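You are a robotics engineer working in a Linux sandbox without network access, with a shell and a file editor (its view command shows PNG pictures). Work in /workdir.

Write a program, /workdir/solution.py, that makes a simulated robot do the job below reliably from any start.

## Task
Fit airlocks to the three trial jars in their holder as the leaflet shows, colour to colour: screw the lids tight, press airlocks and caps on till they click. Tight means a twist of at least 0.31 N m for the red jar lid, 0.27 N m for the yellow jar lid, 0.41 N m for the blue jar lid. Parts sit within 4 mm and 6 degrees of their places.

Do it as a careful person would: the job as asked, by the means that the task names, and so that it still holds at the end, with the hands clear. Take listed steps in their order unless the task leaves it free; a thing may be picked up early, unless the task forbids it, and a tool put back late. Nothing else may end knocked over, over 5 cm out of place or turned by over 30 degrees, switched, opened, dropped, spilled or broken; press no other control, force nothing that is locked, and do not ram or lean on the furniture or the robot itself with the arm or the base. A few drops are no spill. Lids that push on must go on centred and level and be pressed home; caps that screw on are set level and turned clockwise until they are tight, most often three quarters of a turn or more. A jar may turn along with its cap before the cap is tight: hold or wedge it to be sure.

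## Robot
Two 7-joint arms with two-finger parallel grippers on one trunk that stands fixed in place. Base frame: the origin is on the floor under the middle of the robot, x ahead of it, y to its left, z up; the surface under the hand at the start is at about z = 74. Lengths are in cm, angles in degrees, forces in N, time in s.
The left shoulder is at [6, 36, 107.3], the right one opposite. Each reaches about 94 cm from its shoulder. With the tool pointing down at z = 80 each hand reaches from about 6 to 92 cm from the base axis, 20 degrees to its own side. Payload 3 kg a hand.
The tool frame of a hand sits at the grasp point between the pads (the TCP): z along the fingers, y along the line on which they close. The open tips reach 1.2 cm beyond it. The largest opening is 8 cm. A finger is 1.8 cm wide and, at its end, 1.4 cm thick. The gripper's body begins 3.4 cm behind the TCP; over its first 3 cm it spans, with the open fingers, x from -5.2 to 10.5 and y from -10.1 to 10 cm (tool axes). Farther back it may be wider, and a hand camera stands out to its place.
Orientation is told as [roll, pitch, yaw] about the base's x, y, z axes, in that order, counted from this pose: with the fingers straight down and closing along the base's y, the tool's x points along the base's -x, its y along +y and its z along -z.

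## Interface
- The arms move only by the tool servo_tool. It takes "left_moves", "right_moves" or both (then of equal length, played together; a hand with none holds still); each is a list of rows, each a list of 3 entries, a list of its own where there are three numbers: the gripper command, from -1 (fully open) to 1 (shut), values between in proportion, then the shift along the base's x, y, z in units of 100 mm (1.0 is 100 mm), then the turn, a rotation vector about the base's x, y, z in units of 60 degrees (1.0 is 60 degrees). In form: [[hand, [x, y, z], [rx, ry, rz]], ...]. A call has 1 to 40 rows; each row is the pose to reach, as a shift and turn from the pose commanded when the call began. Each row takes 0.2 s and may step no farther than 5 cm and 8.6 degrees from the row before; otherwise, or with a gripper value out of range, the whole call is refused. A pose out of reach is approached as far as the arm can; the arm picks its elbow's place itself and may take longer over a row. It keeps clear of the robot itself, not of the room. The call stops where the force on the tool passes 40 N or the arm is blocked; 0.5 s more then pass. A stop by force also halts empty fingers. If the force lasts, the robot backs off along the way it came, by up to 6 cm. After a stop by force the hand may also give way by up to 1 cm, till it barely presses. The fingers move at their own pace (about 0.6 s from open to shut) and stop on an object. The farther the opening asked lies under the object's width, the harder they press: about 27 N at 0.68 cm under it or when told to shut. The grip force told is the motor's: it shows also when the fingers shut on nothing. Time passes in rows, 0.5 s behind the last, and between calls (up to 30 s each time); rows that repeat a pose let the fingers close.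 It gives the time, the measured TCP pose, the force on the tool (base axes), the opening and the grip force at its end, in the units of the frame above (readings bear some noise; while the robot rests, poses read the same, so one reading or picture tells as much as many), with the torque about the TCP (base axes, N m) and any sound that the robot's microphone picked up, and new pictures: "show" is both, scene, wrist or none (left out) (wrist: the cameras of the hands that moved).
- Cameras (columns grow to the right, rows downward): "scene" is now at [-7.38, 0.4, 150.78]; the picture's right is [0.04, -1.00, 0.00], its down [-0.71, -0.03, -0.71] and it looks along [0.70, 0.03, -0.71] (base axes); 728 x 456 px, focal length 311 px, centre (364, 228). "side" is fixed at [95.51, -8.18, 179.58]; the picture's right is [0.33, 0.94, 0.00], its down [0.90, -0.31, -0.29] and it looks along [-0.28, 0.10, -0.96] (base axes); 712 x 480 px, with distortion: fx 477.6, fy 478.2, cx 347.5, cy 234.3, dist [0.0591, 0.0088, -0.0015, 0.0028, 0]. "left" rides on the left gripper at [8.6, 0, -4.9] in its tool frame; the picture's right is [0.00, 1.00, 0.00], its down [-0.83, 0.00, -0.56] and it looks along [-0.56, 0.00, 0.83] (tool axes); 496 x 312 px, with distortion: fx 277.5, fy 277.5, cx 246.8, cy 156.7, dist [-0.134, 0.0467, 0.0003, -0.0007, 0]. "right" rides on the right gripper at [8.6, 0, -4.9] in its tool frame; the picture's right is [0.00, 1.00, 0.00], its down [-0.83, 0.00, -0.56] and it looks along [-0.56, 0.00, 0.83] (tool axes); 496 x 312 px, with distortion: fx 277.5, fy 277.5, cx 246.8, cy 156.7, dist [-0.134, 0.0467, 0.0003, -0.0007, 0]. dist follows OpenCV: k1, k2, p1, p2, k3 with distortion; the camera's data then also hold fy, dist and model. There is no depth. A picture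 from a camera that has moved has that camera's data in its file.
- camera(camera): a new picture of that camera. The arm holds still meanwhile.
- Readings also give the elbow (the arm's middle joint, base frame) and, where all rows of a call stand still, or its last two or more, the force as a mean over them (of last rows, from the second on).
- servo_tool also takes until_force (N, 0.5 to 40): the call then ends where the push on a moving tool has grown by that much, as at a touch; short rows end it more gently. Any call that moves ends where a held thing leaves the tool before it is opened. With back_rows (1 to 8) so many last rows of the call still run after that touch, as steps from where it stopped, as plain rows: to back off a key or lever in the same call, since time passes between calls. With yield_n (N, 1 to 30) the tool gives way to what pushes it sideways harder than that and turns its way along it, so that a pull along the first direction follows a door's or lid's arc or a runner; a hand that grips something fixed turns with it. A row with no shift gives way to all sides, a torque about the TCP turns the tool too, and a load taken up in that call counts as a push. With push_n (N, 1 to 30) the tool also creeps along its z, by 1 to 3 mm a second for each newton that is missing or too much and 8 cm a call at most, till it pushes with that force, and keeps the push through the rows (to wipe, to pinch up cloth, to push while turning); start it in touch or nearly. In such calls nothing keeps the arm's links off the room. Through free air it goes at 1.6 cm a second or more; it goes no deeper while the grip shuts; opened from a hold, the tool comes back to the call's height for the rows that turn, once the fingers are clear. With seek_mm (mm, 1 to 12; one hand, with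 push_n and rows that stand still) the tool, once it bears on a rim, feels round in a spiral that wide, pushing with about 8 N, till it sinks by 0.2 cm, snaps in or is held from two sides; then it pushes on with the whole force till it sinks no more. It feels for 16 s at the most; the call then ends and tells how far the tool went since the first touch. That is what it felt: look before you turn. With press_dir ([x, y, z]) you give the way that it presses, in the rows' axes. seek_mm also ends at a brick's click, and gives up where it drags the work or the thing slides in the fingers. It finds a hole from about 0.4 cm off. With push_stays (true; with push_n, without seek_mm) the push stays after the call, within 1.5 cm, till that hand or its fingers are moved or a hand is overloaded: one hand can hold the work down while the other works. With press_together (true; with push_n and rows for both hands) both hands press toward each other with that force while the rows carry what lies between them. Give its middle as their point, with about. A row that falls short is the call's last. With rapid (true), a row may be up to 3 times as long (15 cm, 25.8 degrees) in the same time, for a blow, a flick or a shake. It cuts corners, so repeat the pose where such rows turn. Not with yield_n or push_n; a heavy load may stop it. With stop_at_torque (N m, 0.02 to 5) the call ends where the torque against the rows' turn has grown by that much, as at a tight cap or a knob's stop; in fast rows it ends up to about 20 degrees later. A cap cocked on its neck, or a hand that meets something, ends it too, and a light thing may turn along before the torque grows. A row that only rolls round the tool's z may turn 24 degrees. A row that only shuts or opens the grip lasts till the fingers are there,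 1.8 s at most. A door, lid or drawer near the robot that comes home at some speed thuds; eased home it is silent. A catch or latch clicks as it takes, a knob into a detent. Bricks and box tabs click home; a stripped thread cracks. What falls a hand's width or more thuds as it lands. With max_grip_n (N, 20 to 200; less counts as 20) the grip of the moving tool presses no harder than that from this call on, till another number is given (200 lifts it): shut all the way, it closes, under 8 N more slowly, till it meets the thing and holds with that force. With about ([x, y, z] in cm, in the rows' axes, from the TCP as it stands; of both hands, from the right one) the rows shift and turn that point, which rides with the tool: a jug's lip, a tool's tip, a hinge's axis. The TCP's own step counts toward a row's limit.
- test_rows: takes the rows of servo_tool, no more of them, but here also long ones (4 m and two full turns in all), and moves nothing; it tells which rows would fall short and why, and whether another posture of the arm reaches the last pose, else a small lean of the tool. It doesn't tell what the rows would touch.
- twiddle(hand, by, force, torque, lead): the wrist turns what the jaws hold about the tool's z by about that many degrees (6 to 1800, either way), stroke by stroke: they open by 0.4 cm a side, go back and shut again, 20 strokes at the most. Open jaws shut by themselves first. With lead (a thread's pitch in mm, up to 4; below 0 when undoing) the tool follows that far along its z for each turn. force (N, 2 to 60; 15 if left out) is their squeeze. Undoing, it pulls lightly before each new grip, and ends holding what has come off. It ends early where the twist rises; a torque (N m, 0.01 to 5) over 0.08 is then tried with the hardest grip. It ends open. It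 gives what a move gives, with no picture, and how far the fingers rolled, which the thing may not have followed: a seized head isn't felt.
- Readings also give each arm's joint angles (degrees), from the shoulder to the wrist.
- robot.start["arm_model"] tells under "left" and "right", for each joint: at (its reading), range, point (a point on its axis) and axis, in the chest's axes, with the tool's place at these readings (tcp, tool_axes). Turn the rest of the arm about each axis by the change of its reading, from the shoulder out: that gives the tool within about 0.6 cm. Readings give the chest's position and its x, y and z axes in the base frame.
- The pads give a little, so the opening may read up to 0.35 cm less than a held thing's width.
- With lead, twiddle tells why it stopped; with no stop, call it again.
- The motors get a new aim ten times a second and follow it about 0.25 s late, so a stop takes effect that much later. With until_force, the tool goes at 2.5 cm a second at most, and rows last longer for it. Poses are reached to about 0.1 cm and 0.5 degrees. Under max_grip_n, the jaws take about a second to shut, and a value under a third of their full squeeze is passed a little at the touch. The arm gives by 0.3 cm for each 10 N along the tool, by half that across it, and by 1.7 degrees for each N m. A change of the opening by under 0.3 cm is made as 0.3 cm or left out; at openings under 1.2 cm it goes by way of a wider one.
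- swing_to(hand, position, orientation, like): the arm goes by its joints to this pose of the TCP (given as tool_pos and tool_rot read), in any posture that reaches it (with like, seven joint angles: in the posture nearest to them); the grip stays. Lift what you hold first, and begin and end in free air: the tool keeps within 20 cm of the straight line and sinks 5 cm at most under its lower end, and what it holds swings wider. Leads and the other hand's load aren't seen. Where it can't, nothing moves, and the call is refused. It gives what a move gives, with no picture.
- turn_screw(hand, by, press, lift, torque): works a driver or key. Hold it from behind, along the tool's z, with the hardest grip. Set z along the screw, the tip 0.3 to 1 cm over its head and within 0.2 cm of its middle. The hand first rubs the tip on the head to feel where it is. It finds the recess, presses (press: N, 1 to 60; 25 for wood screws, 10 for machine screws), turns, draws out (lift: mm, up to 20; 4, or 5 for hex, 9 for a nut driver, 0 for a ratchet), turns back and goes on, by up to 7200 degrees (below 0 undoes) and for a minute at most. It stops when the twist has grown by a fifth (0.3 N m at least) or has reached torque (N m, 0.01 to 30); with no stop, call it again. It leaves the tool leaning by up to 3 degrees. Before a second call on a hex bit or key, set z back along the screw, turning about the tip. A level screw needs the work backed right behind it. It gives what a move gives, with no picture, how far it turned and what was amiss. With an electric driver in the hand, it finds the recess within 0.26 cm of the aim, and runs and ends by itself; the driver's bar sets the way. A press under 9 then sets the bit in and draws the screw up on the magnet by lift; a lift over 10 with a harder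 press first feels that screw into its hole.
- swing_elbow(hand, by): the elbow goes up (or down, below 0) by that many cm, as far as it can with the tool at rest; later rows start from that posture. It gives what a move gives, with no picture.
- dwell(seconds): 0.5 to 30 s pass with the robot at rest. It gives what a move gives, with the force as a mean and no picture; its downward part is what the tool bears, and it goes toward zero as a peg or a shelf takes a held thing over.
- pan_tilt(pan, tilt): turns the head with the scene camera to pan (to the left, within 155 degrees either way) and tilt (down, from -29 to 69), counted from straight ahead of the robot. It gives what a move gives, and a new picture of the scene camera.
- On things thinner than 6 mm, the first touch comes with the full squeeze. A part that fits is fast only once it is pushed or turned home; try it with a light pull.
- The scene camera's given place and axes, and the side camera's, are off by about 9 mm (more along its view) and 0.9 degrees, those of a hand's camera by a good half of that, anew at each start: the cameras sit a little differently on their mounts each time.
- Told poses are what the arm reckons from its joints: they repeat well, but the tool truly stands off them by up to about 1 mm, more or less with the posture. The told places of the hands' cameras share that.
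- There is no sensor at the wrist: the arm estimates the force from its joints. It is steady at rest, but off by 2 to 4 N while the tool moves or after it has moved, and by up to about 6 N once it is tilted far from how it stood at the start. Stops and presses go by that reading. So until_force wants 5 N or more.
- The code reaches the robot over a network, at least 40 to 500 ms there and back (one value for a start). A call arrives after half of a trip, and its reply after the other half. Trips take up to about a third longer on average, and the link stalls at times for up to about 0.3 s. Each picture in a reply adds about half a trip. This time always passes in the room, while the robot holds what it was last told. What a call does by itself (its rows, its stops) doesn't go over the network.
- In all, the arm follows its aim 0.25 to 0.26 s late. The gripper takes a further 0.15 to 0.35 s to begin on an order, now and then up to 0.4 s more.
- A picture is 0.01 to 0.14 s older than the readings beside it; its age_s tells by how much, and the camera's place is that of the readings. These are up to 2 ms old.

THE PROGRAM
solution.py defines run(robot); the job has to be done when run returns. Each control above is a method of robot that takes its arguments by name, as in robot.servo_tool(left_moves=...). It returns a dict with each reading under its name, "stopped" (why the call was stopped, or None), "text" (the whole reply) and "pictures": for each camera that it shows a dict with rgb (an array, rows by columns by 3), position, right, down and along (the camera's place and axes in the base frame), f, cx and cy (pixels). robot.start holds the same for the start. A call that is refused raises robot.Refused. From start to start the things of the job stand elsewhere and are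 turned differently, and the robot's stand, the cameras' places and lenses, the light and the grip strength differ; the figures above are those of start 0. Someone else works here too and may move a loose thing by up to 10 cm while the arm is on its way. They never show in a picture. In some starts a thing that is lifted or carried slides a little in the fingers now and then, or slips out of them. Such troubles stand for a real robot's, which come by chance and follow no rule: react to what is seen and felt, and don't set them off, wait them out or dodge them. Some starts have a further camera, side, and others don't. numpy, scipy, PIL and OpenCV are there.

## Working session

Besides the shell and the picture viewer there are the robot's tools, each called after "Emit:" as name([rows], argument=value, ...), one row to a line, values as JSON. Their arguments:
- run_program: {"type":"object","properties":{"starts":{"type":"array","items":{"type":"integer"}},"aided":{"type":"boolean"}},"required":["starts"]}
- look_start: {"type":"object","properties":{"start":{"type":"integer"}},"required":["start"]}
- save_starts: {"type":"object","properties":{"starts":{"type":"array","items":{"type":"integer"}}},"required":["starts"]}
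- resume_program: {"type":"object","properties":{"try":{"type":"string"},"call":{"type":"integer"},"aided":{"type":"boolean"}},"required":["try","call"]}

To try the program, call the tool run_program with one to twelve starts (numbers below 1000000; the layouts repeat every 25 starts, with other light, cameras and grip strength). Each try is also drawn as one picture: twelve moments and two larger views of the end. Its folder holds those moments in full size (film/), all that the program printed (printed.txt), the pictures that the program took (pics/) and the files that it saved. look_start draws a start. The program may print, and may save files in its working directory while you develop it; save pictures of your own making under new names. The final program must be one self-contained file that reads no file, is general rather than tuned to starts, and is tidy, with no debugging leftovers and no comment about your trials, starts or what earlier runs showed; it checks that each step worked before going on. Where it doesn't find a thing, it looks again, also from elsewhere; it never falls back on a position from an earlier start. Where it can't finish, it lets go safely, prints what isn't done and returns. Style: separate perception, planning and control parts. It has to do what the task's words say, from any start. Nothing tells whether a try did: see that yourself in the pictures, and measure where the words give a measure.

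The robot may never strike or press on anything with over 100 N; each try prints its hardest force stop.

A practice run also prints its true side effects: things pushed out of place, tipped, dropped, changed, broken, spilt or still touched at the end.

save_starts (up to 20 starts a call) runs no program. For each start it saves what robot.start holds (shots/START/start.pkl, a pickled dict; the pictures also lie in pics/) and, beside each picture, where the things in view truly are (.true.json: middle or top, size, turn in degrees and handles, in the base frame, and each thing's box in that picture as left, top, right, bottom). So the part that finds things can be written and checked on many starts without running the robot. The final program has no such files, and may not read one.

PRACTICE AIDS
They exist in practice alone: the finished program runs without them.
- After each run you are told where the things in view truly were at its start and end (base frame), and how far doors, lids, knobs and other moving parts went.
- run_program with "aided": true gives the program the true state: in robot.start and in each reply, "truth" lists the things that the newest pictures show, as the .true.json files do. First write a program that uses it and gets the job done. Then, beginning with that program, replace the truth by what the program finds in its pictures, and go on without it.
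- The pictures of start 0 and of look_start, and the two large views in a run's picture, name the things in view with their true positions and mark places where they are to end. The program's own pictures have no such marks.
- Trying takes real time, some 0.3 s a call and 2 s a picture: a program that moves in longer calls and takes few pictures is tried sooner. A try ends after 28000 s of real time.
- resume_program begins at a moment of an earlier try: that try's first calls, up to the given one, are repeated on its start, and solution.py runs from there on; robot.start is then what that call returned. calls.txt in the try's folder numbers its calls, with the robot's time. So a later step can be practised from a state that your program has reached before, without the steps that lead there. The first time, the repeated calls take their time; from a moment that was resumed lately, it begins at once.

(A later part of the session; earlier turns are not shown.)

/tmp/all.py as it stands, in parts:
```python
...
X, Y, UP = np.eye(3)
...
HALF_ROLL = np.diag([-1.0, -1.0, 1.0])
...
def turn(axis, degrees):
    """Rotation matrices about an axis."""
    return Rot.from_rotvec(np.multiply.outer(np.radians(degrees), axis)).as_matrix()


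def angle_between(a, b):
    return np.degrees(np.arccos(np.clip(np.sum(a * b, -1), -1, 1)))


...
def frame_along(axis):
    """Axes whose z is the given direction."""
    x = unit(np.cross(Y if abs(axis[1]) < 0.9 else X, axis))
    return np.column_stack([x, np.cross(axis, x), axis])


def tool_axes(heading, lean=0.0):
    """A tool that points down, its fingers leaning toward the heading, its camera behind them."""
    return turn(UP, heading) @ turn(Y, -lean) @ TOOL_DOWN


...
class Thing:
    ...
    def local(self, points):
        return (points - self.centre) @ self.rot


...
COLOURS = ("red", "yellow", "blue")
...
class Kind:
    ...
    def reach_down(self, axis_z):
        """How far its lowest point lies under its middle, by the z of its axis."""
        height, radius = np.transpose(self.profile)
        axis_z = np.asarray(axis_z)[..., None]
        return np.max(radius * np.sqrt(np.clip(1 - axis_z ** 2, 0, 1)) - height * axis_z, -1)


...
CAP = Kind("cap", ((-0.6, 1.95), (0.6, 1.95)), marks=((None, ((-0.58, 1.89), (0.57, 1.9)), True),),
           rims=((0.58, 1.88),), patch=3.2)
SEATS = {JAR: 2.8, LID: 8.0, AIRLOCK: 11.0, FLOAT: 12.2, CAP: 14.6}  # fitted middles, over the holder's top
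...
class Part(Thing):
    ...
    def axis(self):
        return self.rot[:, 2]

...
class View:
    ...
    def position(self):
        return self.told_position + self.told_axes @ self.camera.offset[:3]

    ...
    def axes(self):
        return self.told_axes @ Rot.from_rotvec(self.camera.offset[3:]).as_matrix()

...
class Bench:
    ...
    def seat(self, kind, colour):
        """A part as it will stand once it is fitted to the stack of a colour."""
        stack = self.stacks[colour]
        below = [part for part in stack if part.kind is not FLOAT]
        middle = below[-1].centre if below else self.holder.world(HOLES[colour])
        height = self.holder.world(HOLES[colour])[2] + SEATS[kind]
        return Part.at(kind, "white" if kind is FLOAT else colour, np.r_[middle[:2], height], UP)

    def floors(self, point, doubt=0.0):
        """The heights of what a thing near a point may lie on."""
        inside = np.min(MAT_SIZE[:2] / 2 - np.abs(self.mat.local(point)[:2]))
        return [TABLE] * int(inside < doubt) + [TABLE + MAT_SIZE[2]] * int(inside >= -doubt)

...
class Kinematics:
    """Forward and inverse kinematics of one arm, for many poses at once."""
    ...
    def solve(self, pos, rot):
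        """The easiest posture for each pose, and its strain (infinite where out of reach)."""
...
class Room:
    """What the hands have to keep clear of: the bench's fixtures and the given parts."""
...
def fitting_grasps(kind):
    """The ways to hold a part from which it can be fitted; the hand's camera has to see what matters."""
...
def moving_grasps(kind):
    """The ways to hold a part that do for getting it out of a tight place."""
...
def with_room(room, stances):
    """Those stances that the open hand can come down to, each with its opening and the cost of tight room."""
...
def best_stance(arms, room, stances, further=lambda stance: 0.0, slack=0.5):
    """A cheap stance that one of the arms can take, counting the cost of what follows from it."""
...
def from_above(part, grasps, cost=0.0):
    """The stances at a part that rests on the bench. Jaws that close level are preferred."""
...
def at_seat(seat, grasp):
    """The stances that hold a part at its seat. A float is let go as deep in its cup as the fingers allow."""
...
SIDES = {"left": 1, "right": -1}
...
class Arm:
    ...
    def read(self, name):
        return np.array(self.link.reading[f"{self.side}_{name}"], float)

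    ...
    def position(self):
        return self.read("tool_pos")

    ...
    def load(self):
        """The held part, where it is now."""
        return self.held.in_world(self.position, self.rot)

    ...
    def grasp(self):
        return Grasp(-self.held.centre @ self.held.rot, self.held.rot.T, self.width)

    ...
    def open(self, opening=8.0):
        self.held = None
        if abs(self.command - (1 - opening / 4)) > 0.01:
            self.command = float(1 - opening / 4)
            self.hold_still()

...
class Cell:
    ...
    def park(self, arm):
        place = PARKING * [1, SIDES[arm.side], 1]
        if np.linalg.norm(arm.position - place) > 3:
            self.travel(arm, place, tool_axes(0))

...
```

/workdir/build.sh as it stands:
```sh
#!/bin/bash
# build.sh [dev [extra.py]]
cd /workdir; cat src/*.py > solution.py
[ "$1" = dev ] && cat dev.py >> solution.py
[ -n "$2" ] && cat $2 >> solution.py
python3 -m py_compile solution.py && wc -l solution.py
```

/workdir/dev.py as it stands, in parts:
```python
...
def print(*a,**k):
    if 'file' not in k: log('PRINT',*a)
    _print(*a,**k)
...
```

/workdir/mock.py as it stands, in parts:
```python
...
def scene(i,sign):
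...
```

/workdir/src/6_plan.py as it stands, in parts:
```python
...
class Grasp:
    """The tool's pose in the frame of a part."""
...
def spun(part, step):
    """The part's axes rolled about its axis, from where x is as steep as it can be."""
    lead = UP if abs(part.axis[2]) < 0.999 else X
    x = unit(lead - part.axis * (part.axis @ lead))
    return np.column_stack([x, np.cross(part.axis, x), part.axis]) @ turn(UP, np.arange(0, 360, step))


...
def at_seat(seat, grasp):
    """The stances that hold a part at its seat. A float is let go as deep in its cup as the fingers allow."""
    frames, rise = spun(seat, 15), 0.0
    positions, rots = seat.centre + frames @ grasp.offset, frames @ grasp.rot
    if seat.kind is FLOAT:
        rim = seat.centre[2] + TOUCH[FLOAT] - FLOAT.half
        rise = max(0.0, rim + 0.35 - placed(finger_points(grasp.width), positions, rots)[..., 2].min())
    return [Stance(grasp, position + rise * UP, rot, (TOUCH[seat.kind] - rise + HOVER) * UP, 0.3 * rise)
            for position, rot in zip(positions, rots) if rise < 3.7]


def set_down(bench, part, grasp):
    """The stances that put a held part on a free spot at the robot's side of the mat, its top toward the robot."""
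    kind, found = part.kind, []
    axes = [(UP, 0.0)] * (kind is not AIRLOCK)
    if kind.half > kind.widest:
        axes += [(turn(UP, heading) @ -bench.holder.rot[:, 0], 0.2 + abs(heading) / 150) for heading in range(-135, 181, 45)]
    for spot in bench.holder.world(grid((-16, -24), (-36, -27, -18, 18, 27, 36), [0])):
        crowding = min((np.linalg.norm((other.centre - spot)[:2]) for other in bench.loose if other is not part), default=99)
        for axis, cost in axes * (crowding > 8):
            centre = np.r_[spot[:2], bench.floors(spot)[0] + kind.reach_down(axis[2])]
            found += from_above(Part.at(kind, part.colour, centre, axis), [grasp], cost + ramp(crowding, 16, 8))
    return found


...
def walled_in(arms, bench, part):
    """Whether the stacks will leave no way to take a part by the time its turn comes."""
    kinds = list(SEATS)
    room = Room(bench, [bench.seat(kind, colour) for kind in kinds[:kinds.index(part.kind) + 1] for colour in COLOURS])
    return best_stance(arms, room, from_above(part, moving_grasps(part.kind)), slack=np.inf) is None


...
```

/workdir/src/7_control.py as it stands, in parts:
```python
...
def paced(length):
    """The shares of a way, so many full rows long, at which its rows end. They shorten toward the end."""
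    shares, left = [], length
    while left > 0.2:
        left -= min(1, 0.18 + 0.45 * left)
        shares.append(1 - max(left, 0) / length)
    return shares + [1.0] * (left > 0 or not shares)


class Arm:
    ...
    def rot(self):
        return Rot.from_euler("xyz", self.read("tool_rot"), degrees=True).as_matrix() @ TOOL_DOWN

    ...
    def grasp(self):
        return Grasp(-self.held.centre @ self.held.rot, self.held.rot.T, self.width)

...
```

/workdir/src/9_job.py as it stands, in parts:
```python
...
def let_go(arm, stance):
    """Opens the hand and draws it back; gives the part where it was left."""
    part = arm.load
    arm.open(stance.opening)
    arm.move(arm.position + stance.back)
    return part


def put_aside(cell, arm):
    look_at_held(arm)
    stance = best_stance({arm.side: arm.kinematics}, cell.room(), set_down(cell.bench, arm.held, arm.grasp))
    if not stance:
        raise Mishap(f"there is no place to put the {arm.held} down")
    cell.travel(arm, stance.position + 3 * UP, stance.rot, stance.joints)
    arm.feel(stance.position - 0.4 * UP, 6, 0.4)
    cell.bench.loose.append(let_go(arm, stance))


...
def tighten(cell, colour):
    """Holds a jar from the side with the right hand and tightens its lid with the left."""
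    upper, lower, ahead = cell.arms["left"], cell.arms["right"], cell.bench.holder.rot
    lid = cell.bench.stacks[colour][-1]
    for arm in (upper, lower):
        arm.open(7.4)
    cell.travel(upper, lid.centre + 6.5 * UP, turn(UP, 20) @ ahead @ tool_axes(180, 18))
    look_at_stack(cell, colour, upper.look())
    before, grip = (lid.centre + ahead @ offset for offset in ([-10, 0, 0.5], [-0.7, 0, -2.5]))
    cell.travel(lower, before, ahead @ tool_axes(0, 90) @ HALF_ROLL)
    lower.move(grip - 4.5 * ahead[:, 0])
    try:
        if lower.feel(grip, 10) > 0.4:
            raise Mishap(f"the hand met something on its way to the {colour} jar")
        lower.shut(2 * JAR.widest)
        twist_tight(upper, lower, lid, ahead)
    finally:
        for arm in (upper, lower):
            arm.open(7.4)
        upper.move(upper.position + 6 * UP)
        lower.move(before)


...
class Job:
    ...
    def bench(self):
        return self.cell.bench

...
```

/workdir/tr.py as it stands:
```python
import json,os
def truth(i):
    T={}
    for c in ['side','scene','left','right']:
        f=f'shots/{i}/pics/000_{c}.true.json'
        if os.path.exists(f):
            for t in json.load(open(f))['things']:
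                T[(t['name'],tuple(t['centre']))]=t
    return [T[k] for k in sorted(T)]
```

```bash
cd /workdir && python3 - <<'E'
def sub(f,a,b):
    s=open(f).read(); assert s.count(a)==1,(f,a,s.count(a)); open(f,'w').write(s.replace(a,b))
sub('src/6_plan.py',"for axis, cost in axes * (crowding > 8):","for axis, cost in axes if crowding > 8 else ():")
E
cat > sub.py <<'E'
def sub(f,a,b):
    f='/workdir/src/'+f if not f.startswith('/') else f
    s=open(f).read(); assert s.count(a)==1,(f,a[:60],s.count(a)); open(f,'w').write(s.replace(a,b))
E
export OMP_NUM_THREADS=1 OPENBLAS_NUM_THREADS=1; (python3 mock.py 1 21 23 & python3 mock.py 1 16 2; wait) 2>&1 | tail -30
```

```text
  File "/tmp/all.py", line 1448, in travel
    arm.move(position, rot)
    ~~~~~~~~^^^^^^^^^^^^^^^
  File "/tmp/all.py", line 1358, in move
    shares = paced(max(np.linalg.norm(shift) / 4.5, np.linalg.norm(spin) / 8))
  File "/tmp/all.py", line 1301, in paced
    return shares + [1.0] * (left > 0 or not shares)
                    ~~~~~~^~~~~~~~~~~~~~~~~~~~~~~~~~
TypeError: can't multiply sequence by non-int of type 'numpy.bool'
Traceback (most recent call last):
  File "/workdir/mock.py", line 73, in <module>
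    if __name__=='__main__': main()
                             ~~~~^^
  File "/workdir/mock.py", line 71, in main
    J.work(); J.finish(); del globals()['print']
    ~~~~~~^^
  File "/tmp/all.py", line 1892, in work
    self.carry(STEPS[first], colours)
    ~~~~~~~~~~^^^^^^^^^^^^^^^^^^^^^^^
  File "/tmp/all.py", line 1849, in carry
    arm = take(self.cell, part, stance)
  File "/tmp/all.py", line 1555, in take
    arm.move(position + 0.6 * stance.back, rot)
    ~~~~~~~~^^^^^^^^^^^^^^^^^^^^^^^^^^^^^^^^^^^
  File "/tmp/all.py", line 1358, in move
    shares = paced(max(np.linalg.norm(shift) / 4.5, np.linalg.norm(spin) / 8))
  File "/tmp/all.py", line 1301, in paced
    return shares + [1.0] * (left > 0 or not shares)
                    ~~~~~~^~~~~~~~~~~~~~~~~~~~~~~~~~
TypeError: can't multiply sequence by non-int of type 'numpy.bool'
```

```bash
cd /workdir && python3 - <<'E'
from sub import sub
sub('7_control.py',"""    while left > 0.2:
        left -= min(1, 0.18 + 0.45 * left)
        shares.append(1 - max(left, 0) / length)
    return shares + [1.0] * (left > 0 or not shares)""","""    while left > 0.33:
        left -= min(1, 0.18 + 0.45 * left)
        shares.append(1 - left / length)
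    return shares + [1.0]""")
E
export OMP_NUM_THREADS=1 OPENBLAS_NUM_THREADS=1; (python3 mock.py 1 21 23 & python3 mock.py 1 16 2; wait) 2>&1 | tail -12
```

```text
21 1 58s plan 50s calls 249 STAGE airlock(17,0) 1.1 | STAGE cap(14,-8) 0.6 | the left hand can't reach [70. -8. 93.] | the left hand can't reach [70. -8. 93.] | the left hand can't reach [70. -8. 93.] | the left hand can't reach [70. -8. 93.] | the left hand can't reach [70. -8. 93.] | no cap for the red stack is found and in reach | red stack: not done: cap | blue stack: not done: lid's tightening, airlock, float, cap
16 1 63s plan 56s calls 261 STAGE cap(17,4) 0.1 | no cap for the red stack is found and in reach | red stack: not done: cap
23 1 53s plan 45s calls 284 the left hand fell short: None | the left hand fell short: None | the left hand fell short: None | the left hand fell short: None | the left hand fell short: None | STAGE cap(14,-8) 1.2 | no cap for the red stack is found and in reach | red stack: not done: cap | blue stack: not done: lid's tightening, airlock, float, cap | short left [  35.   67.    7.   41.    5.   87. -143.] twist_tight | short left [  35.   67.    7.   41.    5.   87. -143.] twist_tight | short left [  35.   67.    7.   41.    5.   87. -143.] twist_tight | short left [  35.   67.    7.   41.    5.   87. -143.] twist_tight | short left [  35.   67.    7.   41.    5.   87. -143.] twist_tight
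2 1 58s plan 46s calls 307 STAGE airlock(18,-9) 2.2 | STAGE airlock(17,-26) 2.7 L | STAGE airlock(10,-25) 2.2 L | STAGE cap(11,-10) 0.8 | no cap for the red stack is found and in reach | red stack: not done: cap
```

```bash
cd /workdir && cat > t8.py <<'E'
from mock import *
import mock
st=pickle.load(open('shots/0/start.pkl','rb')); K={s:Kinematics(st,s) for s in SIDES}
for i in (21,16,23,2):
    B=scene(i,1); print(i,B.holder.centre,[(p.colour,B.holder.local(p.centre)[:2].round().tolist(),round(angle_between(p.axis,UP))) for p in B.loose if p.kind is CAP], len(B.loose))
for hx in (59,64,69):
  for y in (-19,-10,0,10,21):
    c=np.array([hx+.7,y,86.6]); o=[]
    for up,lo in (('left','right'),('right','left')):
        a=K[up].solve([c+.5*UP]*2+[c+6.5*UP],[turn(UP,20)@tool_axes(180,18),turn(UP,-25)@tool_axes(180,18),turn(UP,20)@tool_axes(180,18)])[1].max()
        b=K[lo].solve([c+[-10,0,.5],c+[-.7,0,-2.5]],[tool_axes(0,90)@HALF_ROLL]*2)[1].max(); o.append((round(a,2),round(b,2)))
    print(hx,y,np.array(o).ravel())
E
python3 t8.py
```

```text
21 [69.   1.  76.8] [('blue', [-5.0, -38.0], 0), ('red', [14.0, -8.0], 0), ('yellow', [-14.0, -12.0], 0)] 15
16 [59.  -4.  76.8] [('blue', [0.0, -28.0], 0), ('red', [17.0, 4.0], 0), ('yellow', [-3.0, -39.0], 0)] 15
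23 [64.  -4.  76.8] [('blue', [-4.0, -34.0], 31), ('red', [14.0, -8.0], 0), ('yellow', [-9.0, -13.0], 21)] 15
2 [64.   1.  76.8] [('blue', [-3.0, -19.0], 0), ('red', [11.0, -10.0], 0), ('yellow', [3.0, -41.0], 0)] 15
59 -19 [inf 0.3 0.  0. ]
59 -10 [0.  0.1 0.  0. ]
59 0 [0. 0. 0. 0.]
59 10 [0.  0.  0.  0.1]
59 21 [0.  0.  inf 0.4]
64 -19 [inf 0.2 0.  0. ]
64 -10 [inf 0.1 0.  0. ]
64 0 [0. 0. 0. 0.]
64 10 [0.  0.  inf 0.1]
64 21 [0.  0.  inf 0.3]
69 -19 [inf 0.2 0.  0. ]
69 -10 [inf 0.1 0.  0. ]
69 0 [0. 0. 0. 0.]
69 10 [0.  0.  inf 0.1]
69 21 [0.  0.  inf 0.2]
```

```bash
cd /workdir && cat > t8.py <<'E'
from mock import *
st=pickle.load(open('shots/0/start.pkl','rb')); K={s:Kinematics(st,s) for s in SIDES}
B=scene(16,1); B.loose=[p for p in B.loose if p.kind is CAP and p.colour=='red']
for k in SEATS:
    for c in COLOURS:
        if not(k is CAP and c=='red'): B.stacks[c].append(B.seat(k,c))
p=B.loose[0]; R=Room(B,[q for q in B.parts if q is not p]); g=fitting_grasps(CAP)
print(p.centre,len(with_room(R,from_above(p,g))),len(with_room(R,at_seat(B.seat(CAP,'red'),g[0]))))
s=best_stance(K,R,from_above(p,moving_grasps(CAP))); print(s.cost,s.grasp.offset,s.grasp.cost,s.rot,s.opening)
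print(best_stance(K,R,at_seat(B.seat(CAP,'red'),g[0])))
E
python3 t8.py
```

```text
[76.2  0.1 75.6] 5 24Traceback (most recent call last):
  File "/workdir/t8.py", line 9, in <module>
    s=best_stance(K,R,from_above(p,moving_grasps(CAP))); print(s.cost,s.grasp.offset,s.grasp.cost,s.rot,s.opening)
                                                               ^^^^^^
AttributeError: 'NoneType' object has no attribute 'cost'
```

```bash
cd /workdir && python3 - <<'E'
from sub import sub
sub('6_plan.py',"""    return best_stance(arms, room, from_above(part, moving_grasps(part.kind)), slack=np.inf) is None""",
"""    grasps = fitting_grasps(CAP) if part.kind is CAP else moving_grasps(part.kind)
    return best_stance(arms, room, from_above(part, grasps), slack=np.inf) is None""")
sub('9_job.py',"""    cell.bench.loose.append(let_go(arm, stance))
""","""    part = let_go(arm, stance)
    part.centre[2] = cell.bench.floors(part.centre)[0] + part.kind.reach_down(part.axis[2])
    cell.bench.loose.append(part)
""")
sub('9_job.py',"""    \"\"\"Holds a jar from the side with the right hand and tightens its lid with the left.\"\"\"
    upper, lower, ahead = cell.arms["left"], cell.arms["right"], cell.bench.holder.rot
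    lid = cell.bench.stacks[colour][-1]
    for arm in (upper, lower):""","""    \"\"\"Tightens a lid with the hand on its side of the robot while the other one holds the jar.\"\"\"
    lid, ahead = cell.bench.stacks[colour][-1], cell.bench.holder.rot
    upper, lower = sorted(cell.arms.values(), key=lambda arm: -SIDES[arm.side] * lid.centre[1])
    if lower.position[2] > lid.centre[2] + 3:
        cell.park(lower)
    for arm in (upper, lower):""")
E
export OMP_NUM_THREADS=1 OPENBLAS_NUM_THREADS=1; (python3 mock.py 1 21 23 0 1 3 4 5 & python3 mock.py 1 16 2 6 7 8 9 10; wait) 2>&1 | tail -22
```

```text
16 1 59s plan 51s calls 280 STAGE cap(17,4) 0.1
21 1 72s plan 63s calls 300 STAGE airlock(17,0) 1.1 | STAGE cap(14,-8) 0.6
2 1 63s plan 49s calls 330 STAGE airlock(18,-9) 2.2 | STAGE cap(11,-10) 0.1 | STAGE airlock(17,-26) 2.7 L | STAGE airlock(10,-25) 2.2 L
23 1 81s plan 69s calls 314 STAGE cap(-4,-34) 0.3 | STAGE cap(14,-8) 0.7 | STAGE airlock(14,-13) 1.3
6 1 75s plan 64s calls 334 STAGE cap(12,-5) 0.2 | STAGE airlock(16,-16) 0.8 | STAGE airlock(28,-35) 1.9 L | STAGE float(21,-24) 1.1
0 1 87s plan 72s calls 319 STAGE airlock(19,-1) 1.6 | STAGE cap(12,-15) 0.0 | STAGE float(20,-17) 2.2 | STAGE jar(27,27) 1.1 | the yellow jar can't be fitted as it is held | the yellow jar can't be fitted as it is held | the yellow jar can't be fitted as it is held | the yellow jar can't be fitted as it is held | the yellow jar can't be fitted as it is held | yellow stack: not done: jar, lid, lid's tightening, airlock, float, cap
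1 1 57s plan 47s calls 317 STAGE airlock(28,-29) 2.5 L | STAGE airlock(20,4) 2.8 L | STAGE cap(6,-19) 0.2
7 1 105s plan 94s calls 337 STAGE cap(10,-2) 0.1 | STAGE float(20,-17) 1.2 | STAGE airlock(18,-30) 1.6 | STAGE airlock(16,-1) 1.8
8 1 58s plan 48s calls 319 STAGE cap(9,-19) 0.0 | STAGE airlock(17,-24) 0.7 | STAGE float(14,-36) 0.7
3 1 77s plan 63s calls 322 STAGE cap(-10,-5) 1.1 | STAGE cap(16,-10) 0.0 | STAGE jar(28,33) 0.5 | the yellow jar can't be fitted as it is held | the yellow jar can't be fitted as it is held | the yellow jar can't be fitted as it is held | the yellow jar can't be fitted as it is held | the yellow jar can't be fitted as it is held | STAGE airlock(17,-26) 3.3 L | STAGE airlock(21,-17) 2.9 L | yellow stack: not done: jar, lid, lid's tightening, airlock, float, cap
4 1 47s plan 37s calls 294 STAGE cap(17,-5) 0.3
9 1 63s plan 53s calls 297 STAGE cap(13,11) 0.4 | no clear way for the right hand to [59. -4. 96.]
5 1 57s plan 46s calls 310 STAGE lid(-11,28) 0.8 | STAGE airlock(17,-17) 1.8 L | STAGE airlock(26,-42) 0.5
10 1 75s plan 63s calls 331 STAGE cap(11,-9) 0.0 | STAGE float(20,-1) 1.0 | STAGE airlock(10,-26) 2.8 L | STAGE airlock(19,-15) 2.3 L
```

```bash
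cd /workdir && python3 - <<'E'
from sub import sub
sub('7_control.py',"""        return Grasp(-self.held.centre @ self.held.rot, self.held.rot.T, self.width)""",
"""        axes = frame_along(self.held.axis)
        return Grasp(-self.held.centre @ axes, axes.T, self.width)""")
sub('6_plan.py',"frames, rise = spun(seat, 15), 0.0","frames, rise = spun(seat, 7.5), 0.0")
E
export OMP_NUM_THREADS=1 OPENBLAS_NUM_THREADS=1; (python3 mock.py 1 0 & python3 mock.py 1 3; wait) 2>&1 | tail -22 | cut -c1-400; ./build.sh dev; (nohup python3 mock.py 1 $(seq 11 24) > /tmp/m1.txt 2>&1 &) 
```

```text
0 1 80s plan 69s calls 294 STAGE airlock(19,-1) 1.6 | STAGE cap(12,-15) 0.0 | STAGE float(20,-17) 2.2 | STAGE jar(27,27) 1.1 | no airlock for the yellow stack is found and in reach | yellow stack: not done: airlock, float, cap
3 1 115s plan 100s calls 341 STAGE cap(-10,-5) 1.1 | STAGE cap(16,-10) 0.0 | STAGE jar(28,33) 0.5 | STAGE airlock(17,-26) 3.0 L | STAGE airlock(21,-17) 2.6 L
2030 solution.py
```

Emit:
run_program(starts=[16,4], aided=true)

```text
start 16: the program ran to its end; ended at 320 s after 197 calls; force stops 0; side effects: none; picture: runs/018_start16/film.png
truly, at the start (base frame, cm): red trial jar middle [72.5, 7.0, 80.4], turned -90.0 degrees; white float middle [71.2, -19.6, 76.6], turned 114.0 degrees; yellow trial jar middle [80.1, 39.5, 76.8], turned 176.0 degrees; white float middle [68.0, -26.8, 76.6], turned -160.0 degrees; blue trial jar middle [72.5, 16.0, 80.4], turned -90.0 degrees; white float middle [65.5, -35.7, 76.6], turned -62.0 degrees; red jar lid middle [64.2, 26.3, 75.9], turned 39.0 degrees; red airlock middle [73.0, -29.0, 79.3], turned -90.0 degrees; red airlock cap middle [76.2, 0.1, 75.6], turned -87.0 degrees; yellow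 jar lid middle [63.5, 16.0, 75.9], turned -90.0 degrees; yellow airlock middle [73.0, -35.0, 79.3], turned -90.0 degrees; yellow airlock cap middle [55.8, -43.1, 74.6], turned 166.0 degrees; blue jar lid middle [54.7, 24.3, 75.9], turned -75.0 degrees; blue airlock middle [72.0, -9.4, 76.6], turned -156.0 degrees; blue airlock cap middle [59.0, -32.3, 75.6], turned 140.0 degrees; jar holder middle [59.0, -4.0, 76.8], turned -90.0 degrees
truly, at the end (base frame, cm): red trial jar middle [72.5, 7.0, 80.4], turned -90.0 degrees; white float middle [71.2, -19.6, 76.6], turned 114.0 degrees; yellow trial jar middle [80.1, 39.5, 76.8], turned 176.0 degrees; white float middle [68.0, -26.8, 76.6], turned -160.0 degrees; blue trial jar middle [72.5, 16.0, 80.4], turned -90.0 degrees; white float middle [65.5, -35.7, 76.6], turned -62.0 degrees; red jar lid middle [64.2, 26.3, 75.9], turned 39.0 degrees; red airlock middle [73.0, -29.0, 79.3], turned -90.0 degrees; red airlock cap middle [76.2, 0.1, 75.6], turned -87.0 degrees; yellow jar lid middle [63.5, 16.0, 75.9], turned -90.0 degrees; yellow airlock middle [73.0, -35.0, 79.3], turned -90.0 degrees; yellow airlock cap middle [55.8, -43.1, 74.6], turned 166.0 degrees; blue jar lid middle [54.7, 24.3, 75.9], turned -75.0 degrees; blue airlock middle [72.0, -9.4, 76.6], turned -156.0 degrees; blue airlock cap middle [59.0, -32.3, 75.6], turned 140.0 degrees; straining cloth middle [62.0, -55.1, 76.0], its own corners [[58.6, -49.5, 74.1], [57.1, -59.5, 74.1], [64.2, -63.0, 74.1], [67.8, -45.5, 74.1]], 29% lying open
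the holder, the mat, the rack and the leaflet weren't all made out
the holder, the mat, the rack and the leaflet weren't all made out
the holder, the mat, the rack and the leaflet weren't all made out
the holder, the mat, the rack and the leaflet weren't all made out
the holder, the mat, the rack and the leaflet weren't all made out
red stack: not done: jar, lid, lid's tightening, airlock, float, cap
yellow stack: not done: jar, lid, lid's tightening, airlock, float, cap
blue stack: not done: jar, lid, lid's tightening, airlock, float, cap

start 4: the program ran to its end; ended at 2776 s after 1380 calls; force stops 0; side effects: none; picture: runs/018_start4/film.png
truly, at the start (base frame, cm): red trial jar middle [71.8, 5.3, 80.4], turned -1.0 degrees; white float middle [67.7, -9.1, 76.6], turned 12.0 degrees; yellow trial jar middle [73.3, 44.9, 76.8], turned -5.0 degrees; white float middle [68.1, -22.7, 76.6], turned 121.0 degrees; blue trial jar middle [75.1, 20.7, 80.4], turned -23.0 degrees; white float middle [64.9, -35.1, 75.0], turned 176.0 degrees; red jar lid middle [63.5, 30.0, 75.9], turned -90.0 degrees; red airlock middle [73.0, -24.0, 79.3], turned -90.0 degrees; red airlock cap middle [76.3, -4.3, 75.6], turned 120.0 degrees; yellow jar lid middle [63.5, 21.0, 75.9], turned -90.0 degrees; yellow airlock middle [73.2, -38.8, 75.7], turned -90.0 degrees; yellow airlock cap middle [60.6, -23.1, 75.6], turned -28.0 degrees; blue jar lid middle [55.2, 27.8, 75.9], turned 98.0 degrees; blue airlock middle [70.1, -15.4, 76.6], turned -104.0 degrees; blue airlock cap middle [45.9, -3.9, 74.6], turned -128.0 degrees; jar holder middle [59.0, 1.0, 76.8], turned -90.0 degrees
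truly, at the end (base frame, cm): red trial jar middle [60.0, 10.3, 81.4], turned -142.0 degrees; white float middle [36.6, 38.9, 75.6], turned -106.0 degrees; yellow trial jar middle [59.8, 1.1, 81.4], turned 92.0 degrees; white float middle [34.5, 36.5, 75.6], turned 151.0 degrees; blue trial jar middle [59.7, -8.5, 81.4], turned 108.0 degrees; white float middle [60.1, 1.0, 90.8], turned 21.0 degrees; red jar lid middle [60.0, 10.3, 86.6], turned 5.0 degrees; red airlock middle [60.0, 10.3, 89.6], turned -60.0 degrees; red airlock cap middle [35.1, 19.0, 74.6], turned 178.0 degrees; yellow jar lid middle [59.8, 1.1, 86.6], turned -94.0 degrees; yellow airlock middle [59.8, 1.1, 89.6], turned 128.0 degrees; yellow airlock cap middle [60.6, -23.1, 75.6], turned -28.0 degrees; blue jar lid middle [59.7, -8.5, 86.6], turned -26.0 degrees; blue airlock middle [69.9, -15.2, 76.7], turned 169.0 degrees; blue airlock cap middle [45.9, -3.9, 74.6], turned -128.0 degrees; straining cloth middle [61.6, -50.3, 75.8], its own corners [[58.2, -44.7, 74.1], [57.7, -55.0, 74.1], [64.2, -58.0, 74.1], [68.6, -40.2, 74.1]], 31% lying open
there is no place to put the red cap down
there is no place to put the red cap down
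there is no place to put the red cap down
there is no place to put the red cap down
the red jar isn't where it was
swing_to was refused: it found no way there; nothing moved
swing_to was refused: it found no way there; nothing moved
swing_to was refused: it found no way there; nothing moved
swing_to was refused: it found no way there; nothing moved
swing_to was refused: it found no way there; nothing moved
the white float can't be fitted as it is held
swing_to was refused: it found no way there; nothing moved
swing_to was refused: it found no way there; nothing moved
the yellow stack isn't as it was left
the white float doesn't go into its seat
swing_to was refused: it found no way there; nothing moved
the white float isn't where it was
the white float isn't where it was
the right jaws stopped at 0.18 cm instead of 2.10 cm
the right jaws stopped at 0.23 cm instead of 2.10 cm
the white float can't be lined up with its seat
no float for the red stack is found and in reach
red stack: not done: float, cap
yellow stack: not done: float, cap
blue stack: not done: airlock, float, cap
```

```bash
cd /workdir; cat /tmp/m1.txt | cut -c1-330; grep -v '^ ' runs/018_start16/dev.txt | head -8 | cut -c1-220; wc -l runs/018_start4/dev.txt; sed -n 1,75p runs/018_start4/dev.txt | cut -c1-200
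```

```text
11 1 61s plan 53s calls 262 STAGE cap(10,-6) 0.4 | STAGE airlock(13,-14) 0.7 | no airlock for the yellow stack is found and in reach | yellow stack: not done: airlock, float, cap
12 1 55s plan 45s calls 289 STAGE cap(-9,-7) 0.4 | float(20,-23) 2.8
13 1 55s plan 45s calls 299 STAGE cap(9,-9) 0.1 | STAGE airlock(20,-18) 2.2 L
14 1 105s plan 90s calls 347 STAGE cap(10,14) 1.7 | STAGE airlock(10,-25) 3.5 L | STAGE airlock(11,-19) 1.8 L | STAGE airlock(29,-32) 3.3 L | no clear way for the left hand to [ 36.  56. 108.] | STAGE float(20,-25) 0.7
15 1 78s plan 67s calls 289 STAGE airlock(15,3) 1.9 | STAGE cap(12,-12) 0.1 | STAGE float(20,-13) 2.0 | STAGE float(9,-22) 0.2 | no airlock for the red stack is found and in reach | red stack: not done: airlock, float, cap
16 1 71s plan 62s calls 280 STAGE cap(17,4) 0.1
17 1 85s plan 72s calls 310 STAGE airlock(9,-28) 2.2 L | STAGE airlock(21,-26) 1.1 | STAGE airlock(21,-20) 2.3 L
18 1 153s plan 140s calls 338 STAGE cap(-0,-34) 0.3 | STAGE cap(11,-12) 0.2 | STAGE airlock(10,-32) 1.9 L | STAGE airlock(11,-19) 1.8 | STAGE airlock(20,-24) 2.0
19 1 105s plan 94s calls 311 STAGE cap(9,-5) 0.0 | STAGE airlock(18,-25) 1.3 | STAGE airlock(20,-10) 2.0 L
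20 1 43s plan 34s calls 285 STAGE cap(15,-14) 0.1
21 1 72s plan 62s calls 301 STAGE airlock(17,0) 1.1 | STAGE cap(14,-8) 0.6
22 1 76s plan 68s calls 279 STAGE airlock(9,-14) 1.2 | short right [ 24.  82.   1.  22.  10.  75. -84.] take
23 1 81s plan 70s calls 311 STAGE cap(-4,-34) 0.3 | STAGE cap(14,-8) 0.7 | STAGE airlock(14,-13) 1.1
24 1 65s plan 53s calls 338 STAGE cap(12,-5) 0.1 | STAGE airlock(14,-15) 0.8 | STAGE airlock(22,-31) 0.6 | STAGE float(20,-22) 0.9
[40 64s w90] calibrate 18 views r0.83 [59.01 -3.92 76.8 ] [59.0, -4.0, 76.8]
[40 64s w93] fixtures None
[40 64s w93] PRINT the holder, the mat, the rack and the leaflet weren't all made out
[79 130s w172] calibrate 18 views r0.07 [57.33 -3.21 76.8 ] [59.0, -4.0, 76.8]
[79 130s w172] PRINT the holder, the mat, the rack and the leaflet weren't all made out
[118 192s w249] calibrate 18 views r0.08 [57.42 -1.69 76.8 ] [59.0, -4.0, 76.8]
[118 192s w249] PRINT the holder, the mat, the rack and the leaflet weren't all made out
[157 255s w331] calibrate 18 views r0.08 [57.38 -1.63 76.8 ] [59.0, -4.0, 76.8]
620 runs/018_start4/dev.txt
[40 66s w87] calibrate 18 views r0.91 [58.95  0.98 76.8 ] [59.0, 1.0, 76.8]
[40 66s w91] fixtures [(0.73, array([ 4.98, -0.04, -2.3 ])), (0.55, array([ 13.95, -25.04,  -0.6 ])), (0.69, array([29.97,  0.01, 10.26]))]
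[40 66s w106] find_parts 14s v0..17 missing [] 
      red cap r0.90 at [76.26 -4.32 75.6 ] t0.0 ERR[-0.04 -0.02 -0.  ] t0 
      blue cap r0.85 at [45.76 -3.97 74.6 ] t0.0 ERR[-0.14 -0.07 -0.  ] t0 
      yellow cap r0.84 at [ 60.58 -23.16  75.6 ] t0.0 ERR[-0.02 -0.06 -0.  ] t0 
      blue lid r0.85 at [55.14 27.73 75.95] t0.0 ERR[-0.06 -0.07  0.05] t0 
      red lid r0.84 at [63.46 29.97 75.96] t0.0 ERR[-0.04 -0.03  0.06] t0 
      yellow lid r0.81 at [63.45 20.94 75.96] t0.0 ERR[-0.05 -0.06  0.06] t0 
      red jar r0.74 at [71.79  5.26 80.4 ] t0.0 ERR[-0.01 -0.04  0.  ] t0 
      yellow jar r0.71 at [73.28 44.82 76.8 ] t90.0 ERR[-0.02 -0.08 -0.  ] t90 
      blue jar r0.68 at [75.12 20.71 80.41] t0.0 ERR[0.02 0.01 0.01] t0 
      yellow airlock r0.70 at [ 73.26 -38.91  75.65] t90.0 ERR[ 0.06 -0.11 -0.05] t90 
      blue airlock r0.59 at [ 70.24 -15.52  76.65] t90.0 ERR[ 0.14 -0.12  0.05] t90 
      red airlock r0.52 at [ 73.03 -24.03  79.3 ] t0.0 ERR[ 0.03 -0.03  0.  ] t0 
      white float r0.86 at [ 68.07 -22.72  76.65] t0.0 ERR[-0.03 -0.02  0.05] t0 
      white float r0.85 at [67.63 -9.14 76.65] t0.0 ERR[-0.07 -0.04  0.05] t0 
      white float r0.77 at [ 64.92 -35.16  75.05] t90.0 ERR[ 0.02 -0.06  0.05] t90
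[40 66s w112] PLAN 6.7s red cap -> None right cost 0.15 open 5.5 w3.9 off [0.  0.  0.8] slant 0 lean 0
[44 96s w134]  rest v18 red cap r0.93 at [76.24 -4.28 75.71] t0.8 ERR[-0.06  0.02  0.11] t0 moved [-0.02  0.04  0.11] 1
[46 100s w137]   feel 10 short 0.07 [76.22 -4.3  76.58] F [-1.1  1.7 -0.8] None
[47 101s w139]   shut 3.80/3.90 F29.2
[49 103s w143]  held v19 red cap r0.87 at [76.1  -4.27 79.86] t2.7 ERR[-0.1   0.13  0.16] t2 moved [ 0.04  0.   -0.14] 3.1 w3.8
[49 103s w143] PRINT there is no place to put the red cap down
[51 105s w149]  held v20 red cap r0.86 at [76.13 -4.32 82.86] t2.6 ERR[-0.07  0.08  0.16] t2 moved [ 0.01 -0.   -0.05] 0.2 w3.8
[52 110s w158]   feel 6 short 7.92 [76.17 -4.31 76.43] F [-1.9  1.4  0.1] red cap r0.86 at [76.12 -4.28 75.78] t2.6 ERR[-0.08  0.12  0.18] t0
[53 111s w161]  way 0.1s free 3.0 n2
[94 179s w268] find_parts 17s v21..38 missing [] 
      red cap r0.86 at [76.2  -4.43 75.6 ] t0.0 ERR[-0.   -0.03 -0.  ] t0 
      blue cap r0.85 at [45.77 -3.97 74.6 ] t0.0 ERR[-0.13 -0.07 -0.  ] t0 
      yellow cap r0.84 at [ 60.61 -23.13  75.6 ] t0.0 ERR[ 0.01 -0.03  0.  ] t0 
      blue lid r0.84 at [55.13 27.75 75.96] t0.0 ERR[-0.07 -0.05  0.06] t0 
      red lid r0.83 at [63.44 29.98 75.96] t0.0 ERR[-0.06 -0.02  0.06] t0 
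      yellow lid r0.81 at [63.43 20.94 75.96] t0.0 ERR[-0.07 -0.06  0.06] t0 
      red jar r0.73 at [71.77  5.24 80.41] t0.0 ERR[-0.03 -0.06  0.01] t0 
      yellow jar r0.69 at [73.27 44.88 76.8 ] t90.0 ERR[-0.03 -0.02 -0.  ] t90 
      blue jar r0.69 at [75.1  20.67 80.41] t0.0 ERR[ 0.   -0.03  0.01] t0 
      yellow airlock r0.71 at [ 73.25 -38.9   75.65] t90.0 ERR[ 0.05 -0.1  -0.05] t90 
      blue airlock r0.54 at [ 69.95 -15.47  76.65] t90.0 ERR[ 0.15 -0.17 -0.05] t90 
      red airlock r0.51 at [ 73.05 -24.09  79.3 ] t0.0 ERR[ 0.05 -0.09  0.  ] t0 
      white float r0.85 at [ 68.09 -22.72  76.65] t0.0 ERR[-0.01 -0.02  0.05] t0 
      white float r0.82 at [67.64 -9.15 76.65] t0.0 ERR[-0.06 -0.05  0.05] t0 
      white float r0.80 at [ 64.92 -35.18  75.05] t90.0 ERR[ 0.02 -0.08  0.05] t90
[94 179s w274] PLAN 6.6s red cap -> None right cost 0.12 open 5.5 w3.9 off [0.  0.  0.8] slant 0 lean 0
[98 210s w302]  rest v39 red cap r0.90 at [76.2  -4.36 75.7 ] t0.8 ERR[0.   0.04 0.1 ] t0 moved [0.   0.06 0.1 ] 1
[100 212s w305]   feel 10 short 0.07 [76.13 -4.38 76.46] F [-0.4  2.5  0.2] None
[101 214s w308]   shut 3.80/3.90 F28.7
[103 216s w313]  held v40 red cap r0.88 at [76.17 -4.38 79.9 ] t2.6 ERR[-0.03  0.02  0.1 ] t1 moved [ 0.06 -0.01 -0.15] 3.0 w3.8
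[103 216s w313] PRINT there is no place to put the red cap down
[105 218s w318]  held v41 red cap r0.89 at [76.17 -4.35 82.89] t2.6 ERR[-0.13  0.05  0.19] t1 moved [-0.01 -0.01 -0.  ] 0.0 w3.8
[106 223s w326]   feel 6 short 7.87 [76.15 -4.39 76.41] F [-0.7  0.   0.3] red cap r0.89 at [76.14 -4.4  75.76] t2.6 ERR[-0.06  0.    0.16] t1
[107 225s w330]  way 0.1s free 3.0 n2
[148 294s w440] find_parts 16s v42..59 missing [] 
      red cap r0.88 at [76.19 -4.45 75.6 ] t0.0 ERR[-0.01 -0.05  0.  ] t0 
      yellow cap r0.86 at [ 60.58 -23.14  75.6 ] t0.0 ERR[-0.02 -0.04 -0.  ] t0 
      blue cap r0.84 at [45.77 -3.93 74.6 ] t0.0 ERR[-0.13 -0.03  0.  ] t0 
      red lid r0.82 at [63.44 29.93 75.96] t0.0 ERR[-0.06 -0.07  0.06] t0 
      blue lid r0.81 at [55.12 27.72 75.95] t0.0 ERR[-0.08 -0.08  0.05] t0 
      yellow lid r0.79 at [63.45 20.94 75.96] t0.0 ERR[-0.05 -0.06  0.06] t0 
      red jar r0.71 at [71.8   5.25 80.4 ] t0.0 ERR[-0.   -0.05  0.  ] t0 
      yellow jar r0.68 at [73.28 44.81 76.8 ] t90.0 ERR[-0.02 -0.09 -0.  ] t90 
      blue jar r0.67 at [75.13 20.69 80.41] t0.0 ERR[ 0.03 -0.01  0.01] t0 
      yellow airlock r0.70 at [ 73.29 -38.85  75.65] t90.0 ERR[ 0.09 -0.05 -0.05] t90 
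      blue airlock r0.56 at [ 69.9  -15.43  76.65] t90.0 ERR[ 0.1  -0.13 -0.05] t90 
      red airlock r0.50 at [ 73.02 -24.06  79.3 ] t0.0 ERR[ 0.02 -0.06  0.  ] t0 
      white float r0.86 at [ 68.07 -22.73  76.65] t0.0 ERR[-0.03 -0.03  0.05] t0 
      white float r0.82 at [67.63 -9.14 76.65] t0.0 ERR[-0.07 -0.04  0.05] t0 
      white float r0.68 at [ 64.95 -35.13  75.05] t90.0 ERR[ 0.05 -0.03  0.05] t90
[148 294s w446] PLAN 6.3s red cap -> None right cost 0.12 open 5.5 w3.9 off [0.  0.  0.8] slant 0 lean 0
[152 323s w474]  rest v60 red cap r0.91 at [76.17 -4.42 75.68] t0.3 ERR[-0.03 -0.02  0.08] t0 moved [-0.02  0.03  0.07] 0
[154 326s w477]   feel 10 short 0.02 [76.18 -4.41 76.46] F [-4.5  1.   0.9] None
[155 328s w480]   shut 3.80/3.90 F29.1
[157 330s w485]  held v61 red cap r0.89 at [76.15 -4.39 79.77] t1.9 ERR[-0.15  0.11  0.17] t0 moved [ 0.08 -0.01 -0.15] 2.1 w3.8
[157 330s w485] PRINT there is no place to put the red cap down
[159 332s w490]  held v62 red cap r0.86 at [76.07 -4.43 82.86] t1.7 ERR[-0.13  0.07  0.16] t0 moved [ 0.04 -0.03 -0.03] 0.2 w3.77
```

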